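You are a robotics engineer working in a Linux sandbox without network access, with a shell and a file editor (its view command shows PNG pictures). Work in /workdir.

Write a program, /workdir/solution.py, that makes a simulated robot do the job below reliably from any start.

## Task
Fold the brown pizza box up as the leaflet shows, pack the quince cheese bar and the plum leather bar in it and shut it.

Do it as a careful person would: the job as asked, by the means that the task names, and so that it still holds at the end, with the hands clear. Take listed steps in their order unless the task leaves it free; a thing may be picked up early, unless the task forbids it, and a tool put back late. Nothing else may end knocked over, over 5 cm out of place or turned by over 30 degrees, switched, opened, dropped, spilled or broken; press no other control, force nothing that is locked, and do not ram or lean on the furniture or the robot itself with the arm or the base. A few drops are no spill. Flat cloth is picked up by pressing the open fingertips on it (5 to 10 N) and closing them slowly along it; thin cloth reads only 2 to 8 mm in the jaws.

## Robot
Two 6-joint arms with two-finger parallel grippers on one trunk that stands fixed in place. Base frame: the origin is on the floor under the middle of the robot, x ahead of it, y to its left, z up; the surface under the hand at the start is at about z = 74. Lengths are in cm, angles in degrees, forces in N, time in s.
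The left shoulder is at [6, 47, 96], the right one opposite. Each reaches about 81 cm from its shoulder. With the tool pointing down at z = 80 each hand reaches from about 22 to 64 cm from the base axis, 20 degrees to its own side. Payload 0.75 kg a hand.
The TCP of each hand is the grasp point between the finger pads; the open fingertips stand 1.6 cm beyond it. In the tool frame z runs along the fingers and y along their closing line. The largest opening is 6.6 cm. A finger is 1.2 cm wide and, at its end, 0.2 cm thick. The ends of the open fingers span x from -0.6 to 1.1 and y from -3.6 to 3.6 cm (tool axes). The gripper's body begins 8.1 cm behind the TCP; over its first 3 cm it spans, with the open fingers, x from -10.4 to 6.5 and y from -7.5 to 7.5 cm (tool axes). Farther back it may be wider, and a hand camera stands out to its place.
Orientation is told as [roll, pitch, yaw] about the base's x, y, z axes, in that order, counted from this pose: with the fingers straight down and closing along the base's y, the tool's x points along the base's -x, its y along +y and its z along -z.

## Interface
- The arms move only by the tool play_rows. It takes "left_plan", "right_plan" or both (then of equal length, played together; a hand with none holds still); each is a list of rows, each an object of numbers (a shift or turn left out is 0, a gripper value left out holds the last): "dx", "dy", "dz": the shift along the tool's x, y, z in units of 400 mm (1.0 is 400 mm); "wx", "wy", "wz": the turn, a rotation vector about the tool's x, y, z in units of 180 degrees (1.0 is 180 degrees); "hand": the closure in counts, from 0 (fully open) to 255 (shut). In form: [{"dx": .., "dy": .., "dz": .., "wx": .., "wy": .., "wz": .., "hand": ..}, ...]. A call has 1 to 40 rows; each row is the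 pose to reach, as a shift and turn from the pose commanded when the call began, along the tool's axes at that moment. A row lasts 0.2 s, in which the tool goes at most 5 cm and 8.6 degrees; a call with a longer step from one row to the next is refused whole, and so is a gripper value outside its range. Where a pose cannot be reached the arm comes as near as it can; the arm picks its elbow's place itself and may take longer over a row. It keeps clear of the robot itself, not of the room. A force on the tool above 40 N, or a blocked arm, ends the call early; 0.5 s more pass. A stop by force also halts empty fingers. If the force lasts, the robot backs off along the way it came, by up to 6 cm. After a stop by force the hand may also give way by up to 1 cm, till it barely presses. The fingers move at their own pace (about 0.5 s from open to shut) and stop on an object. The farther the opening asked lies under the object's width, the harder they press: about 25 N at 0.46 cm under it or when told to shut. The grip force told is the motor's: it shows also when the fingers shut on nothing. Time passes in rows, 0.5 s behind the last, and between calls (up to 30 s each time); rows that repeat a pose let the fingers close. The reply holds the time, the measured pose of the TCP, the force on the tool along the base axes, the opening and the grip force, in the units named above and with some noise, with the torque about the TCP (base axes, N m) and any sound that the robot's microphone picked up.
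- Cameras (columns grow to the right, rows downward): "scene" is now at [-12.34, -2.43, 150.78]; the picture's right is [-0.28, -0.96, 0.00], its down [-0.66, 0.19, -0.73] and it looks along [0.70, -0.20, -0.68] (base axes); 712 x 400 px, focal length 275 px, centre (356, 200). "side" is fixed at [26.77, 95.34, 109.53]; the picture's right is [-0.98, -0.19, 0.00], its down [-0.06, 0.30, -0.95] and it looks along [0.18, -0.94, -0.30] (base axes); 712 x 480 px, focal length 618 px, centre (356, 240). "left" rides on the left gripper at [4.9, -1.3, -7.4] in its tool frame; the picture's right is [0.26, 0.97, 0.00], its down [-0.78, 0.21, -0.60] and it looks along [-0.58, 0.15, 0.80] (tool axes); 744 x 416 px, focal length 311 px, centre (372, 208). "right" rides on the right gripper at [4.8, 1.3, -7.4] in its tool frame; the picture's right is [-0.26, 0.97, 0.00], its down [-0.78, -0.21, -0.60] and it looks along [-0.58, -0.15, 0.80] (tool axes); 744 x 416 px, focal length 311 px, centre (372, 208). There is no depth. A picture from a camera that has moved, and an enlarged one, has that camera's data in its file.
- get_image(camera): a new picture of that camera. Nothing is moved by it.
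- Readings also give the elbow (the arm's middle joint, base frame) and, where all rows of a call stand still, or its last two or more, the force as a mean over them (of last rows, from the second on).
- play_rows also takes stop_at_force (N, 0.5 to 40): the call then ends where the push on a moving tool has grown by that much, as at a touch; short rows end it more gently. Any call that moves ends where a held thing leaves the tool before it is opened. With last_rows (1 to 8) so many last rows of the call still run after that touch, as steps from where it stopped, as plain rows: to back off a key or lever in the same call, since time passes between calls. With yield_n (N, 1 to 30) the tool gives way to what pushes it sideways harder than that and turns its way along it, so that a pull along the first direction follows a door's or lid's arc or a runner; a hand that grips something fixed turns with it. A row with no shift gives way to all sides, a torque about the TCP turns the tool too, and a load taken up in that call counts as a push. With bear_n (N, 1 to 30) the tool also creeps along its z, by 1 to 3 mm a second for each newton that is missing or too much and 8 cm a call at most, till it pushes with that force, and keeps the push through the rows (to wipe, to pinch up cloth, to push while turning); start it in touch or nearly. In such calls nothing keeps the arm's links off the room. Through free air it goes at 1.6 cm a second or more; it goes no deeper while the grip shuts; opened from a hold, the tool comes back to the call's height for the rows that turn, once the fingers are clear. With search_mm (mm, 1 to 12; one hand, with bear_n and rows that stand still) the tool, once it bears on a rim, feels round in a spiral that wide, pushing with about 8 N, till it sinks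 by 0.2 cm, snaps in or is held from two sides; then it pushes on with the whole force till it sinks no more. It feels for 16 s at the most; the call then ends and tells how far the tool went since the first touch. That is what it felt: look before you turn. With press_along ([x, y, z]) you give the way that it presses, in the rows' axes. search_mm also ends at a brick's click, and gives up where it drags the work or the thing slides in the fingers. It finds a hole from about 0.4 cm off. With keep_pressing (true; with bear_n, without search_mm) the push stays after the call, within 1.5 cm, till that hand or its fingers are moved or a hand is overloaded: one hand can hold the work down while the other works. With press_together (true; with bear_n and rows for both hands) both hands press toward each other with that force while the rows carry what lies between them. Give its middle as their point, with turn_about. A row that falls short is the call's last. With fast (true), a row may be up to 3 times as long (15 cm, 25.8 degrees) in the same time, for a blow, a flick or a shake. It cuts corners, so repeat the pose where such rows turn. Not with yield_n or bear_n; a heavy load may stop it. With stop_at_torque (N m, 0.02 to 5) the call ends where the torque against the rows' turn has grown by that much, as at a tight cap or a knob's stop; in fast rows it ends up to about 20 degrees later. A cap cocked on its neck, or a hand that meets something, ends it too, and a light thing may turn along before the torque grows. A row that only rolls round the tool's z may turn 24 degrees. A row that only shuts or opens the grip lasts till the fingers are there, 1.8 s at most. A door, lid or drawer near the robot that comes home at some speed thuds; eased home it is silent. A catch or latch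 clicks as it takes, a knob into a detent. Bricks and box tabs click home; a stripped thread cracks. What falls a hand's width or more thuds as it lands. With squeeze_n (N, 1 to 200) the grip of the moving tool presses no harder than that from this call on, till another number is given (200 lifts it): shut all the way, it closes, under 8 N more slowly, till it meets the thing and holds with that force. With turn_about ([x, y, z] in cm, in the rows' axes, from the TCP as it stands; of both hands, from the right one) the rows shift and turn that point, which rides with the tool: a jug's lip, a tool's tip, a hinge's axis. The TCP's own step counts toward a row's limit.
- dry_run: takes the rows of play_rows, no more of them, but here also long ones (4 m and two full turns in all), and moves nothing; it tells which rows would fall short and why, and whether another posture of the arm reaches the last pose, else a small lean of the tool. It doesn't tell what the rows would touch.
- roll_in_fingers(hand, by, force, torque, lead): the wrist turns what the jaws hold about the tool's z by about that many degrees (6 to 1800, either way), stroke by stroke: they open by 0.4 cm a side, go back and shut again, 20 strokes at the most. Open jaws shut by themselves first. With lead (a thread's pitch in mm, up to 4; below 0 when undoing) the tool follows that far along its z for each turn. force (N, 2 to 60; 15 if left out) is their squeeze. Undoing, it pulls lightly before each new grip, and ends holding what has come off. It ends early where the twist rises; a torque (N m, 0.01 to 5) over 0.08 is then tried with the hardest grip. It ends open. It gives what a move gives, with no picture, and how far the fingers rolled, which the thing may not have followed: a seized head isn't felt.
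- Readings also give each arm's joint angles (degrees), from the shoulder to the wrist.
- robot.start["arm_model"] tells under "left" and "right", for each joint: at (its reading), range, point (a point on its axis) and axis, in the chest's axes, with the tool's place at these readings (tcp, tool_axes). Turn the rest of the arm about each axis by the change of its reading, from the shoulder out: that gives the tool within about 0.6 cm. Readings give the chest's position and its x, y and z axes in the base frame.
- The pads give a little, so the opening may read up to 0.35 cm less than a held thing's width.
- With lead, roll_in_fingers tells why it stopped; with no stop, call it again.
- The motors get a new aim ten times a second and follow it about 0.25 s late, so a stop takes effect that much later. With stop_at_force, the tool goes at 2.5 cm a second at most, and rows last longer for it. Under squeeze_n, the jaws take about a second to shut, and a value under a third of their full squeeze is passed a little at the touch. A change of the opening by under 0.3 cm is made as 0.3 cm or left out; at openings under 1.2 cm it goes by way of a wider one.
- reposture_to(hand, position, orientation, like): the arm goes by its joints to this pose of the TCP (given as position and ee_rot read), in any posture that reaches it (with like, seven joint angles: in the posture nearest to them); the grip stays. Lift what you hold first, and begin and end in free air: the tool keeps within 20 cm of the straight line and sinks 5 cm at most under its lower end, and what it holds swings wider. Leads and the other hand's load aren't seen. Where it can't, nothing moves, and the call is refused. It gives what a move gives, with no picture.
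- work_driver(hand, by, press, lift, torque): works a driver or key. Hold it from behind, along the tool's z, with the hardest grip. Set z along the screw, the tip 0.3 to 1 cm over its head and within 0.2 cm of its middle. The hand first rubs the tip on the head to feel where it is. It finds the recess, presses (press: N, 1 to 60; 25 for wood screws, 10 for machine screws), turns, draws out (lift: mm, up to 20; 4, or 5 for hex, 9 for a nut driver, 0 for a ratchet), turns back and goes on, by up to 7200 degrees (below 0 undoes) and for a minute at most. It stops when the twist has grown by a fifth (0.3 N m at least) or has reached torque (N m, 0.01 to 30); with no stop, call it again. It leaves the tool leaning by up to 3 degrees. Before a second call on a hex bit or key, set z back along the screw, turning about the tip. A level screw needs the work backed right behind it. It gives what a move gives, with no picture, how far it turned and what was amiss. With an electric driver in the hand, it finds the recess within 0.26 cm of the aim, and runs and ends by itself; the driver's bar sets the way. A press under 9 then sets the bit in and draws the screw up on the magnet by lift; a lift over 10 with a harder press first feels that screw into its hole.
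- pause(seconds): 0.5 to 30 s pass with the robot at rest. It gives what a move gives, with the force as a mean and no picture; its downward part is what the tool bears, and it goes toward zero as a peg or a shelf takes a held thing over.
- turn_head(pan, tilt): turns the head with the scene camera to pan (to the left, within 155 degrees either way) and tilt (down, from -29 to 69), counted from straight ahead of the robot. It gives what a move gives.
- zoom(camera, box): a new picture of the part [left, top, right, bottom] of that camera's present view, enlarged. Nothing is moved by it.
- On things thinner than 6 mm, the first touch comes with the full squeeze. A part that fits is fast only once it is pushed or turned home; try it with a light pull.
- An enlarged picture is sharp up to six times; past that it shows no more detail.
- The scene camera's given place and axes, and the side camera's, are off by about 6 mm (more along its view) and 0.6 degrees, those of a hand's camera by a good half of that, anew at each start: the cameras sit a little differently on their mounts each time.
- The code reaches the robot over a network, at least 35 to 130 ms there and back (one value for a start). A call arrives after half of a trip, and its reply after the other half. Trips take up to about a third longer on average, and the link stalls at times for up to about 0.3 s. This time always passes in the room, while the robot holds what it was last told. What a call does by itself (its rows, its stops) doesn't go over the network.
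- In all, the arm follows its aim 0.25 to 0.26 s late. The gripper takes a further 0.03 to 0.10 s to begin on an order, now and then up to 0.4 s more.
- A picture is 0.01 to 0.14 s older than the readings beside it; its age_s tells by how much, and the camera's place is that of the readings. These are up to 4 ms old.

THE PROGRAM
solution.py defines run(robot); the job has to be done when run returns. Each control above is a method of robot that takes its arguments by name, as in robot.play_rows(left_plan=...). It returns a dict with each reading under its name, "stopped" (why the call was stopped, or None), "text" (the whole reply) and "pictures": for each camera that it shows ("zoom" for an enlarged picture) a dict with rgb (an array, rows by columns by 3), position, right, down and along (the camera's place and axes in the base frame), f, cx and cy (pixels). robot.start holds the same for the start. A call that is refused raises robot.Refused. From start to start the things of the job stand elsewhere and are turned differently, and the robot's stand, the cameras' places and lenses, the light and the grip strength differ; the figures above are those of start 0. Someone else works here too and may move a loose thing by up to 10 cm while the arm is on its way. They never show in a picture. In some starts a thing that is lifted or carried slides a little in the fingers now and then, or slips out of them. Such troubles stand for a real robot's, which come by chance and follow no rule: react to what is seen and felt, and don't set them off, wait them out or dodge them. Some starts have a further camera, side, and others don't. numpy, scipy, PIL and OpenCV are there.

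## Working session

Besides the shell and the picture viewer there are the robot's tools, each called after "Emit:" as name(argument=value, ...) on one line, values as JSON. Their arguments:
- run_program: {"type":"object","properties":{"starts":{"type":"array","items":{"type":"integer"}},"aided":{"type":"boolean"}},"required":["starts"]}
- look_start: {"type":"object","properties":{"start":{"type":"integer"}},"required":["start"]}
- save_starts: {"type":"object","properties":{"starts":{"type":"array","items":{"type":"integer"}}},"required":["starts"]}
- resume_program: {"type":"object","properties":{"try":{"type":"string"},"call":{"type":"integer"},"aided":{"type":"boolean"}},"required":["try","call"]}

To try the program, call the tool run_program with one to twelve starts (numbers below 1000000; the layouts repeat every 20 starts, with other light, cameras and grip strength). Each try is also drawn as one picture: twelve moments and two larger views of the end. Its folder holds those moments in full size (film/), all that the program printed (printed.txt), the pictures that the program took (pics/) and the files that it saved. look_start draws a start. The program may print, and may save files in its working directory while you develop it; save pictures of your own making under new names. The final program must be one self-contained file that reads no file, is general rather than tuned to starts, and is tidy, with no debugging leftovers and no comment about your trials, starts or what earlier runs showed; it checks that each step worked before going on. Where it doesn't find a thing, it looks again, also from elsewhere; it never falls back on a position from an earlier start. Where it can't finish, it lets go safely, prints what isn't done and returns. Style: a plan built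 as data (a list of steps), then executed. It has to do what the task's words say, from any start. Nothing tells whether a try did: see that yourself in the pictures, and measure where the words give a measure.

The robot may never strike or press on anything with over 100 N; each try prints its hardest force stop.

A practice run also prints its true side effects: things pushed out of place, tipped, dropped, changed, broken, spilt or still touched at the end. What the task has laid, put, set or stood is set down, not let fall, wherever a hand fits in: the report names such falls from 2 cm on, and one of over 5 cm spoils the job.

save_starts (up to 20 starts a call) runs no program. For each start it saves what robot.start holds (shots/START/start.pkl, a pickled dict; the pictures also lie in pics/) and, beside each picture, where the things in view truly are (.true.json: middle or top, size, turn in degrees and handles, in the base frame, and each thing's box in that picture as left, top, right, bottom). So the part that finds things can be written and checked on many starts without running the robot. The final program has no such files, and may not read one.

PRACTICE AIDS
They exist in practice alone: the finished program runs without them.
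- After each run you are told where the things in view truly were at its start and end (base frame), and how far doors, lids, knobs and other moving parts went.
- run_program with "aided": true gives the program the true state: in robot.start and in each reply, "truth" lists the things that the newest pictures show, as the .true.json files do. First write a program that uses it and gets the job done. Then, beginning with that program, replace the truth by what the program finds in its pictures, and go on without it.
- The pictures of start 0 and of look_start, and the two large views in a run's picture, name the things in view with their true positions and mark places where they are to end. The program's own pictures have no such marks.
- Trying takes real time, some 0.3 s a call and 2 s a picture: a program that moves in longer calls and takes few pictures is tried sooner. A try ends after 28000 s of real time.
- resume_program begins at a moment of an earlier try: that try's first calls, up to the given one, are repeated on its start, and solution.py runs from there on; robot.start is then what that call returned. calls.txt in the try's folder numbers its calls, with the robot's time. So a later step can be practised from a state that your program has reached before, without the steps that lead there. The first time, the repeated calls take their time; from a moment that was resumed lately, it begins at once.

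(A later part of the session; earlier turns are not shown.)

```bash
cd /workdir; cat dev/core.py
```

```text
import re

import cv2
import numpy as np
from scipy.optimize import least_squares
from scipy.spatial.transform import Rotation

# ---------------------------------------------------------------- geometry
X, Y, Z = np.eye(3)
TABLE = 74.0
CARD = 0.3
DOWN = np.diag([-1.0, 1.0, -1.0])
TIP = np.array([0.4, 0.0, 1.6])
HALF_OPEN = 3.27


class Failed(Exception):
    """A step that could not be done."""


def vec(*a):
    return np.array(a, float)


def unit(a):
    return a / np.linalg.norm(a)


def turn(rotvec):
    return Rotation.from_rotvec(np.radians(rotvec)).as_matrix()


def rot(axis, degrees):
    return turn(np.asarray(axis, float) * degrees)


def rotvec(matrix):
    return np.degrees(Rotation.from_matrix(matrix).as_rotvec())


def wrap(degrees):
    return (degrees + 180.0) % 360.0 - 180.0


def sind(degrees):
    return np.sin(np.radians(degrees))


def cosd(degrees):
    return np.cos(np.radians(degrees))


def lean(azimuth, tilt, roll=0.0):
    """Tool axes with the fingers tilted toward an azimuth; at roll 0 they close across the tilt."""
    return rot(Z, azimuth) @ rot(Y, -tilt) @ rot(Z, roll) @ DOWN


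# ---------------------------------------------------------------- one arm
UPPER, FORE, HAND = np.hypot(30, 6), 30.0, 20.0
ELBOW_SET = np.degrees(np.arctan2(6, 30))
LOW = vec(-175, -104, 2, -175, -105, -175)
HIGH = vec(175, 70, 178, 175, 126, 175)
FLANGE = np.array([[0, 0, 1.0], [0, 1, 0], [-1, 0, 0]])
DROOP = vec(0, 0.155, 0.10, 0.4, 0.4, 0)
RUB_LOAD = vec(0, 0.095, 0.095, 0, 0, 0)
RUB_IDLE = vec(0.12, 0, 0, 0.15, 0.15, 0.15)
STIFFNESS = vec(0.75, 4.6, 4.0, 0.18, 0.65, 0.18)
FREE = np.zeros(6)


class Arm:
    """Kinematics of one arm, with what was measured of its joint errors and friction."""

    def __init__(self, name):
        self.name = name
        self.side = 1.0 if name == "right" else -1.0
        self.shoulder = vec(6, -47 * self.side, 96)
        self.offset, self.flex = np.zeros(6), np.zeros(6)
        self.way, self.trim = np.zeros(6), np.zeros(6)
        self.aim, self.push, self.drive, self.sent = None, FREE, None, None
        self.camera, self.lost = None, False

    def links(self, q):
        axes = rot(Z, self.side * q[0])
        elbow = self.shoulder + axes @ rot(Y, q[1] + ELBOW_SET) @ Z * UPPER
        axes = axes @ rot(Y, q[1] + q[2] - 90)
        wrist = elbow + axes @ X * FORE
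        axes = axes @ rot(X, self.side * q[3]) @ rot(Y, q[4]) @ rot(X, self.side * q[5])
        return elbow, wrist, wrist + axes @ X * HAND, axes @ FLANGE

    def forward(self, q):
        return self.links(q)[2:]

    def inverse(self, tcp, axes, near=None):
        d = tcp - axes[:, 2] * HAND - self.shoulder
        far = np.linalg.norm(d)
        if far > UPPER + FORE - 0.05:
            return None
        azimuth = np.degrees(np.arctan2(d[1], d[0]))
        rise = np.degrees(np.arcsin(d[2] / far))
        a = np.degrees(np.arccos((UPPER ** 2 + far ** 2 - FORE ** 2) / (2 * UPPER * far)))
        c = np.degrees(np.arccos((FORE ** 2 + far ** 2 - UPPER ** 2) / (2 * FORE * far)))
        lift, pitch = 90 - rise - a - ELBOW_SET, c - rise
        wrist = (rot(Z, azimuth) @ rot(Y, pitch)).T @ axes @ FLANGE.T
        r, b, t = Rotation.from_matrix(wrist).as_euler("XYX", degrees=True)
        s = self.side
        both = [vec(s * azimuth, lift, pitch + 90 - lift, s * r, b, s * t),
                vec(s * azimuth, lift, pitch + 90 - lift, wrap(s * r + 180), -b, wrap(s * t + 180))]
        return both[0] if near is None else min(both, key=lambda q: np.abs(q - near).sum())

    def load(self, q):
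        """Gravity torque on each joint, in N m."""
        elbow, wrist, _, axes = self.links(q)
        out = vec(cosd(self.side * q[0]), sind(self.side * q[0]), 0)
        hand = wrist + axes[:, 2] * 7 - axes[:, 0] * 0.7
        masses = [(self.shoulder * 0.3 + elbow * 0.7, 0.8), ((elbow + wrist) / 2, 0.75), (hand, 0.95)]
        twist = np.cross(hand - wrist, -Z) * 0.95
        along = unit(wrist - elbow)
        return 0.0981 * vec(0, sum(m * (c - self.shoulder) @ out for c, m in masses),
                            sum(m * (c - elbow) @ out for c, m in masses[1:]), self.side * twist @ along,
                            twist @ rot(along, self.side * q[3]) @ np.cross(Z, out), 0)

    def true_joints(self, motors):
        return motors + self.offset + self.flex * self.load(motors)

    def motors_for(self, joints):
        return joints - self.offset - self.flex * self.load(joints - self.offset)

    def tip_of(self, motors):
        tcp, axes = self.forward(self.true_joints(motors))
        return tcp + axes @ TIP, axes

    def motors_at(self, tip, axes, near=None):
        q = self.inverse(tip - axes @ TIP, axes, near)
        if q is None or margin(self.motors_for(q)) < 1:
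            raise Failed(f"the {self.name} hand does not reach {np.round(tip, 1)}")
        return self.motors_for(q)

    def give(self, q, push):
        """How far the soft joints must be sent beyond their place for the tip to bear a force and a torque."""
        if not push.any():
            return FREE
        tip, axes = self.tip_of(q)
        moved = [self.tip_of(q + e) for e in np.eye(6) * 0.1]
        work = [push[:3] @ (t - tip) / 100 + push[3:] @ np.radians(rotvec(a @ axes.T)) for t, a in moved]
        return np.array(work) / np.radians(0.1) / STIFFNESS

    def order(self, motors, push):
        """The pose to command so that the motors, against weight and friction, come to these angles."""
        drive = motors + self.give(motors, push)
        self.way = np.where(np.abs(drive - self.drive) > 0.02, np.sign(drive - self.drive), self.way)
        self.aim, self.push, self.drive = motors, push, drive
        load = self.load(motors)
        return self.forward(drive + self.trim - DROOP * load + self.way * (RUB_LOAD * np.abs(load) + RUB_IDLE))

    def restart(self, sent, motors):
        self.sent, self.aim, self.drive, self.push, self.trim = sent, motors, motors, FREE, np.zeros(6)


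def margin(q):
    return -99.0 if q is None else min((q - LOW).min(), (HIGH - q).min())


# ---------------------------------------------------------------- both arms
def plan_rows(start, poses):
    """Poses (tcp, axes, closure) as the rows that the robot takes."""
    tcp0, axes0 = start
    rows = []
    for tcp, axes, closure in poses:
        row = dict(zip(("dx", "dy", "dz", "wx", "wy", "wz"), np.r_[axes0.T @ (tcp - tcp0) / 40, rotvec(axes0.T @ axes) / 180].tolist()))
        rows.append(row if closure is None else dict(row, hand=float(closure)))
    return rows


def in_steps(starts, orders):
    """The same poses for each hand, with more between them wherever a step is too long for a row."""
    out, last = {name: [] for name in orders}, dict(starts)
    for poses in zip(*orders.values()):
        steps = {name: (tcp - last[name][0], rotvec(last[name][1].T @ axes), grip) for name, (tcp, axes, grip) in zip(orders, poses)}
        n = int(max(max(np.linalg.norm(shift) / 4.8, np.linalg.norm(swing) / 8.3) for shift, swing, _ in steps.values())) + 1
        for name, (shift, swing, grip) in steps.items():
            out[name] += [(last[name][0] + shift * t, last[name][1] @ turn(swing * t), grip) for t in np.arange(1, n + 1) / n]
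            last[name] = out[name][-1]
    return out


class Hands:
    """Moves the fingertips through true poses: a way is a list of (tip, axes, closure), with a push if they bear on something."""

    def __init__(self, robot):
        self.robot, self.reply = robot, robot.start
        self.arms = {name: Arm(name) for name in ("left", "right")}
        for name in self.arms:
            self.resume(name)

    def call(self, control, **arguments):
        reply = getattr(self.robot, control)(**arguments)
        if "left_position" in reply:
            self.reply = reply
        return reply

    def read(self, name):
        axes = Rotation.from_euler("xyz", self.reply[name + "_ee_rot"], degrees=True).as_matrix() @ DOWN
        return vec(*self.reply[name + "_position"]), axes

    def motors(self, name):
        told = np.delete(self.reply[name + "_joint angles"], 2)
        q = self.arms[name].inverse(*self.read(name), told)
        return told if q is None or np.abs(q - told).max() > 3 else q

    def tip(self, name):
        return self.arms[name].tip_of(self.motors(name))

    def goal(self, name):
        return self.arms[name].tip_of(self.arms[name].aim)

    def resume(self, name):
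        self.arms[name].restart(self.read(name), self.motors(name))
        self.arms[name].lost = True

    def command(self, name, tcp, axes, like):
        """Commands a pose outright, whatever a stop has made of the last command."""
        angles = Rotation.from_matrix(axes @ DOWN.T).as_euler("xyz", degrees=True)
        self.call("reposture_to", hand=name, position=tcp.tolist(), orientation=angles.tolist(),
                  like=np.insert(like, 2, 0).tolist())
        self.arms[name].sent, self.arms[name].lost = (tcp, axes), False

    def reposture(self, name, tip, axes):
        arm = self.arms[name]
        q = arm.motors_at(tip, axes)
        self.command(name, *arm.forward(q), q)
        arm.restart(arm.sent, self.motors(name))

    def straight(self, name, way, pace=3.5, spin=6.0):
        """Motor angles, row by row, for straight moves of the tip."""
        arm, (tip0, axes0), rows = self.arms[name], self.goal(name), []
        q, push0 = arm.aim, arm.push
        for tip, axes, closure, *push in way:
            axes, push = axes0 if axes is None else axes, push[0] if push else FREE
            swing = rotvec(axes0.T @ axes)
            n = int(np.ceil(max(1, np.linalg.norm(tip - tip0) / pace, np.linalg.norm(swing) / spin,
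                                np.linalg.norm((push - push0)[:3]) / 4) - 1e-6))
            for t in np.arange(1, n + 1) / n:
                q = arm.motors_at(tip0 + (tip - tip0) * t, axes0 @ turn(swing * t), q)
                rows.append((q, closure, push0 + (push - push0) * t))
            tip0, axes0, push0 = tip, axes, push
        return rows

    def curved(self, name, way):
        """Motor angles, row by row, for moves by the joints through free air."""
        arm, rows = self.arms[name], []
        q0 = arm.aim
        arm.trim = np.zeros(6)
        for tip, axes, closure in way:
            q1 = arm.motors_at(tip, axes)
            poses = [arm.forward(q0 + (q1 - q0) * t) for t in np.linspace(0, 1, 9)]
            n = int(np.ceil(8 * max(max(np.linalg.norm(b[0] - a[0]) / 3.4, np.linalg.norm(rotvec(a[1].T @ b[1])) / 6.5)
                                    for a, b in zip(poses, poses[1:])) + 1e-6))
            rows += [(q0 + (q1 - q0) * t, closure, FREE) for t in np.arange(1, n + 1) / n]
            q0 = q1
        return rows

    def play(self, rows, **options):
        """Plays rows of motor angles for one hand or both; tells whether they all ran."""
        n = max(len(r) for r in rows.values())
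        orders = {name: [self.arms[name].order(q, push) + (closure,) for q, closure, push in r + r[-1:] * (n - len(r))]
                  for name, r in rows.items()}
        while orders[next(iter(rows))]:
            orders = in_steps({name: self.arms[name].sent for name in rows}, orders)
            reply = self.call("play_rows", **{name + "_plan": plan_rows(self.arms[name].sent, orders[name][:40]) for name in rows}, **options)
            slipped = re.search(r"row (\d+).*left the tool", reply["stopped"] or "")
            if not slipped and (reply["stopped"] or "short by" in reply["text"]):
                for name in rows:
                    self.resume(name)
                return False
            for name in rows:
                done = int(slipped[1]) if slipped else 40
                self.arms[name].sent = orders[name][:done][-1][:2]
                if slipped:
                    self.command(name, *self.arms[name].sent, self.motors(name))
                orders[name] = orders[name][done:]
        return True

    def move(self, name, *way, pace=3.5, spin=6.0, **options):
        return self.play({name: self.straight(name, way, pace, spin)}, **options)

    def swing(self, **ways):
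        return self.play({name: self.curved(name, way) for name, way in ways.items()})

    def settle(self, *names, within=0.08, rounds=4):
        """Nudges the joints of free hands till the readings agree with the aim."""
        for _ in range(rounds):
            rows = {}
            for name in names:
                arm = self.arms[name]
                if np.linalg.norm(self.tip(name)[0] - self.goal(name)[0]) > within:
                    miss = arm.aim - self.motors(name)
                    large = np.abs(miss) > vec(0.04, 0.04, 0.05, 0.15, 0.1, 0.4)
                    arm.trim = arm.trim + np.clip(miss, -1.5, 1.5) * large
                    arm.way = np.where(large, np.sign(miss), arm.way)
                    rows[name] = [(arm.aim, None, arm.push)]
            if not rows:
                return
            self.play(rows)

    def picture(self, camera):
        view = self.call("get_image", camera=camera)["pictures"][camera]
        arm = self.arms.get(camera)
        return placed(view, *camera_pose(arm, self.motors(camera), arm.camera)) if arm and arm.camera else view


# ---------------------------------------------------------------- cameras
def project(view, points):
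    d = np.asarray(points, float) - view["position"]
    depth = np.maximum(d @ view["along"], 1e-3)
    return np.stack([view["cx"] + view["f"] * (d @ view["right"]) / depth,
                     view["cy"] + view["f"] * (d @ view["down"]) / depth], -1)


def axes_of(view):
    return np.stack([view["right"], view["down"], view["along"]], 1)


def placed(view, position, axes):
    return dict(view, position=position, right=axes[:, 0], down=axes[:, 1], along=axes[:, 2])


def shifted(view, x):
    return placed(view, view["position"] + x[:3], turn(x[3:6]) @ axes_of(view))


def sample(image, pixels):
    pixels = np.clip(pixels - 0.5, -1e4, 1e4).astype(np.float32)
    return cv2.remap(image, pixels[..., 0], pixels[..., 1], cv2.INTER_LINEAR)


def in_view(view, points, border=4):
    q = project(view, points)
    high, wide = view["rgb"].shape[:2]
    return ((points - view["position"]) @ view["along"] > 2) & (q > border).all(-1) & (q < (wide - border, high - border)).all(-1)


def across(view, points, tangents, outward):
    """Where edge points show in a picture, and the outward normals of the edges there."""
    q = project(view, points)
    t = project(view, points + 0.05 * tangents) - q
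    n = np.stack([t[:, 1], -t[:, 0]], 1) / (np.linalg.norm(t, axis=1)[:, None] + 1e-9)
    return q, n * np.sign(((project(view, points + 0.05 * outward) - q) * n).sum(1))[:, None]


def warmth(rgb):
    """Red less blue: positive on the card, negative on the table."""
    soft = cv2.GaussianBlur(rgb.astype(np.float32), (0, 0), 0.7)
    return soft[..., 0] - soft[..., 2]


def brightness(rgb):
    return cv2.GaussianBlur(rgb.astype(np.float32).mean(2), (0, 0), 0.7)


def robust_step(residual, x, prior, scale):
    """A few Gauss-Newton steps with outliers weighted down; gives the solution and its information."""
    for _ in range(3):
        r = residual(x)
        jac = np.stack([(residual(x + e * 1e-3) - r) / 1e-3 for e in np.eye(len(x))], 1)
        w = 0.25 / (scale ** 2 + r ** 2)
        info = jac.T @ (jac * w[:, None]) + np.diag(prior ** -2.0)
        x = x - np.linalg.solve(info, jac.T @ (w * r) + x / prior ** 2)
    return x, info


# ---------------------------------------------------------------- the box
def mirrored(half):
    return half + [(-u, v) for u, v in half[::-1]]


def panels():
    """Each panel's parent, a point and the direction of its crease, and its outline when it lies flat."""
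    table = {"base": (None, (0, 0), X, mirrored([(8.15, -8.65), (8.15, 8.65)])),
             "front wall": ("base", (0, -8.65), -X, mirrored([(8.15, -14.47), (8.15, -8.65)])),
             "wall top": ("front wall", (0, -14.47), -X, mirrored([(7.85, -15.14), (7.85, -14.47)])),
             "inner wall": ("wall top", (0, -15.14), -X, mirrored([(7.55, -20.7), (7.85, -15.14)])),
             "back wall": ("base", (0, 8.65), X, mirrored([(8.15, 8.65), (8.15, 14.48)])),
             "lid": ("back wall", (0, 14.48), X, mirrored([(7.7, 14.48), (7.7, 30.65)])),
             "lid flap": ("lid", (0, 30.65), X, mirrored([(7.2, 30.65), (6.0, 35.65)]))}
    for s, side in ((1, "right "), (-1, "left ")):
        def flipped(corners, end=1):
            return [(s * u, end * v) for u, v in corners[::s * end]]

        table[side + "side"] = ("base", (s * 8.15, 0), -s * Y, flipped([(8.15, -8.32), (13.95, -8.32), (13.95, 8.32), (8.15, 8.32)]))
        for end, ear in ((-1, "front ear"), (1, "back ear")):
            table[side + ear] = (side + "side", (0, end * 8.32), end * X,
                                 flipped([(8.45, 8.32), (13.75, 8.32), (13.75, 12.2), (12.75, 14.2), (8.45, 14.2)], end))
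        table[side + "lid wing"] = ("lid", (s * 7.7, 0), -s * Y, flipped(
            [(7.7, 15.1), (8.6, 15.3), (9.7, 15.95), (10.6, 16.95), (11.45, 18.2), (12.6, 20.4), (12.6, 28.1), (7.7, 29.9)]))
        table[side + "tab"] = ("inner wall", (0, 0), X, flipped([(2.9, -21.02), (6.0, -21.02), (6.15, -20.7), (2.75, -20.7)]))
    return {name: (parent, vec(*at, CARD / 2), axis, np.array(corners, float)) for name, (parent, at, axis, corners) in table.items()}


PANELS = panels()


def rims():
    """Points along every panel's edges, on both faces: panel, place, direction and outward normal."""
    rows = []
    for k, (_, _, _, corners) in enumerate(PANELS.values()):
        for a, b in zip(corners, np.roll(corners, -1, 0)):
            length = np.linalg.norm(b - a)
            t = (b - a) / length
            for s in np.linspace(0.3, length - 0.3, int(length * 2)) if length > 1 else ():
                rows += [(k, *(a + t * s), z, *t, 0, t[1], -t[0], 0) for z in (0.02, CARD - 0.02)]
    rows = np.array(rows)
    return rows[:, 0].astype(int), rows[:, 1:4], rows[:, 4:7], rows[:, 7:]


RIM_PANEL, RIM_POINT, RIM_ALONG, RIM_OUT = rims()


def frame(pose):
    """Origin and axes of the box for a pose (x, y, yaw)."""
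    return vec(pose[0], pose[1], TABLE), rot(Z, pose[2])


def placements(pose, angles):
    """For each panel, the shift and turn that take it from the flat blank to where it is."""
    out = {None: frame(pose)}
    for name, (parent, at, axis, _) in PANELS.items():
        origin, axes = out[parent]
        turned = axes @ rot(axis, angles[name]) if angles.get(name) else axes
        out[name] = origin + (axes - turned) @ at, turned
    return np.array([out[name][0] for name in PANELS]), np.array([out[name][1] for name in PANELS])


def rim_points(placement, chosen):
    origins, axes = (part[RIM_PANEL[chosen]] for part in placement)
    return origins + np.einsum("nij,nj->ni", axes, RIM_POINT[chosen])


def depth_of_card(view, placement, pixels):
    """How far along its view the camera meets the box at these pixels; infinite where it doesn't."""
    rays = np.c_[(pixels - (view["cx"], view["cy"])) / view["f"], np.ones(len(pixels))] @ axes_of(view).T
    depth = np.full(len(pixels), np.inf)
    for origin, axes, (_, _, _, corners) in zip(*placement, PANELS.values()):
        edges = np.roll(corners, -1, 0) - corners
        normals = np.r_[np.c_[edges[:, 1], -edges[:, 0], 0 * edges[:, 0]], [Z, -Z]]
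        room = np.r_[(normals[:-2, :2] * corners).sum(1), CARD, 0] - normals @ axes.T @ (view["position"] - origin)
        rate = rays @ axes @ normals.T + 1e-12
        enter, leave = np.where(rate < 0, room / rate, 0).max(1), np.where(rate > 0, room / rate, np.inf).min(1)
        depth = np.where(enter < leave, np.minimum(depth, enter), depth)
    return depth


def silhouette(view, placement):
    """The rim points that border on what lies behind the box, with their pixels and outward normals."""
    points = rim_points(placement, slice(None))
    chosen = np.flatnonzero(in_view(view, points))
    points = points[chosen]
    q = project(view, points)
    t = project(view, points + 0.05 * np.einsum("nij,nj->ni", placement[1][RIM_PANEL[chosen]], RIM_ALONG[chosen])) - q
    n = np.c_[t[:, 1], -t[:, 0]] / (np.linalg.norm(t, axis=1)[:, None] + 1e-9)
    step = n * (view["f"] / ((points - view["position"]) @ view["along"]))[:, None]
    bare = [np.isinf(depth_of_card(view, placement, q + step * far)) for far in (0.05, 0.5, -0.05, -0.5)]
    sign = (bare[0] & bare[1]) * 1.0 - (bare[2] & bare[3])
    return chosen[sign != 0], q[sign != 0], (n * sign[:, None])[sign != 0]


def fit_outline(view, pose, angles, camera_prior, pose_prior, reaches, loose=()):
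    """Fits the camera's error, the box's pose and the angles of loose panels to the card's outline in a picture."""
    warm, x = warmth(view["rgb"]), np.zeros(9 + len(loose))
    prior = np.r_[camera_prior, pose_prior, [8.0] * len(loose)]

    def box(y):
        return placements(pose + y[6:9], dict(angles, **{name: angles.get(name, 0) + a for name, a in zip(loose, y[9:])}))

    for reach in reaches:
        chosen, q, n = silhouette(shifted(view, x), box(x))
        if len(chosen) < 10:
            return x, np.diag(prior ** -2.0), 0
        s = np.arange(-reach - 5, reach + 6)
        line = sample(warm, q[:, None] + n[:, None] * s[None, :, None])
        k = np.arange(5, len(s) - 6)
        edge = (line[:, k] > 0) & (line[:, k + 1] <= 0) & (line[:, k - 5] > 12) & (line[:, k + 5] < -10)
        d = np.where(edge, s[k] + line[:, k] / np.maximum(line[:, k] - line[:, k + 1], 1e-3), 1e3)
        d = d[np.arange(len(d)), np.abs(d).argmin(1)]
        found = d < 900
        chosen, n, target = chosen[found], n[found], (q + n * d[:, None])[found]

        def residual(y):
            return ((project(shifted(view, y), rim_points(box(y), chosen)) - target) * n).sum(1)

        x, info = robust_step(residual, x, prior, max(reach / 5, 0.6))
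    return x, info, int((np.abs(residual(x)) < 1.5).sum())


def search_blank(view):
    """The pose at which the blank's shape best covers what is card-coloured on the table."""
    xs, ys = np.arange(-15.0, 100.0, 0.5), np.arange(-60.0, 85.0, 0.5)
    grid = np.stack(np.meshgrid(xs, ys, [TABLE], indexing="ij"), -1)[:, :, 0]
    card = np.clip(sample(warmth(view["rgb"]), project(view, grid)) / 25, -1, 1)
    best = (-1.0, None)
    for yaw in range(-180, 180, 3):
        inside = np.zeros((161, 161), np.uint8)
        for *_, corners in PANELS.values():
            cv2.fillPoly(inside, [np.round((corners @ rot(Z, yaw)[:2, :2].T)[:, ::-1] * 2 + 80).astype(np.int32)], 1)
        rim = cv2.dilate(inside, np.ones((9, 9), np.uint8)) - inside
        score = cv2.matchTemplate(card, (inside / inside.sum() - rim / rim.sum()).astype(np.float32), cv2.TM_CCORR) / 2
        i, j = np.unravel_index(score.argmax(), score.shape)
        if score[i, j] > best[0]:
            best = score[i, j], vec(xs[i + 80], ys[j + 80], yaw)
    return best[1], best[0]


# ---------------------------------------------------------------- calibration
def finger_edges():
    """Points on the outline of the open fingers as their own camera sees it, in the tool frame."""
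    points, tangents, outward = [], [], []
    for s in (1, -1):
        for d in np.linspace(0.3, 2.7, 12):
            points += [(0.892 + 0.207 * d, s * (HALF_OPEN + 0.17 + 0.418 * d), 1.6 - d),
                       (-0.095 - 0.338 * d, s * (HALF_OPEN + 0.088 * d), 1.6 - d)]
            tangents += [(0.207, s * 0.418, -1), (-0.338, s * 0.088, -1)]
            outward += [(1, 0, 0), (0, -s, 0)]
        for x in np.linspace(0.1, 0.7, 8):
            points.append((x, s * HALF_OPEN, 1.6))
            tangents.append((1, 0, 0))
            outward.append((0, -s, 0))
    return np.array(points), np.array(tangents, float), np.array(outward, float)


def fit_mount(mount, pictures):
    """Fits how a hand's camera sits on its mount to the dark outline of the fingers."""
    light = np.percentile([brightness(p["rgb"]) for p in pictures], 70, axis=0).astype(np.float32)
    logs, (points, tangents, outward), tries = np.log(light + 15), finger_edges(), []
    q0, n0 = across(mount, points, tangents, outward)
    steps = np.arange(-1.3, 1.31, 0.1)
    shifts = np.stack(np.meshgrid(steps, steps, steps[::3]), -1).reshape(-1, 3) @ axes_of(mount).T
    q = project(mount, points[None] - shifts[:, None])
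    contrast = np.clip(sample(logs, q + 3 * n0) - sample(logs, q - 3 * n0), -0.5, 0.5).mean(1)
    x = np.r_[shifts[contrast.argmax()], 0, 0, 0]
    for reach in (7, 5, 3, 3):
        q, n = across(shifted(mount, x), points, tangents, outward)
        s = np.arange(-reach, reach + 0.1, 0.25)[None, :, None]
        rise = sample(light, q[:, None] + n[:, None] * (s + 0.75)) - sample(light, q[:, None] + n[:, None] * (s - 0.75))
        target, clear = q + n * s[0, rise.argmax(1)], rise.max(1) > 8
        x, info = robust_step(lambda y: ((project(shifted(mount, y), points) - target) * n).sum(1) * clear,
                              x, vec(0.4, 0.4, 0.4, 0.35, 0.35, 0.35), 0.5)
    return x, info


def camera_pose(arm, motors, mount):
    tcp, axes = arm.forward(arm.true_joints(motors))
    return tcp + axes @ mount["position"], axes @ axes_of(mount)


def fit_arms(arms, sights, mounts, pose):
    """Fits joint errors, camera mounts and the blank's pose to where the hands' cameras saw themselves."""
    spread = np.r_[[1.5, 1.5, 1.5, 3, 3, 3], [1e-3, 0.3, 0.3, 1, 1, 1e-3], [0.4] * 6]
    origin0, axes0 = frame(pose)

    def unpack(y):
        for i, arm in enumerate(arms.values()):
            x = y[18 * i:18 * i + 18] * spread
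            given, error, _ = mounts[arm.name]
            arm.offset, arm.flex, arm.camera = x[:6], x[6:12], shifted(given, error + x[12:])
        return pose + y[36:] * vec(1.2, 1.2, 0.8)

    def misses(y):
        origin, axes = frame(unpack(y))
        out = []
        for name, motors, seen, _ in sights:
            position, camera = camera_pose(arms[name], motors, arms[name].camera)
            back = axes0 @ axes.T
            out.append(np.r_[origin0 + back @ (position - origin) - seen["position"], rotvec(back @ camera @ axes_of(seen).T)])
        return out

    def residual(y):
        terms = [s[3] @ m for s, m in zip(sights, misses(y))]
        for i, name in enumerate(arms):
            terms += [y[18 * i:18 * i + 12], np.linalg.cholesky(mounts[name][2]).T @ (y[18 * i + 12:18 * i + 18] * 0.4)]
        return np.concatenate(terms + [y[36:]])

    y = least_squares(residual, np.zeros(39), loss="soft_l1", max_nfev=15).x
    return unpack(y), np.array(misses(y))
```

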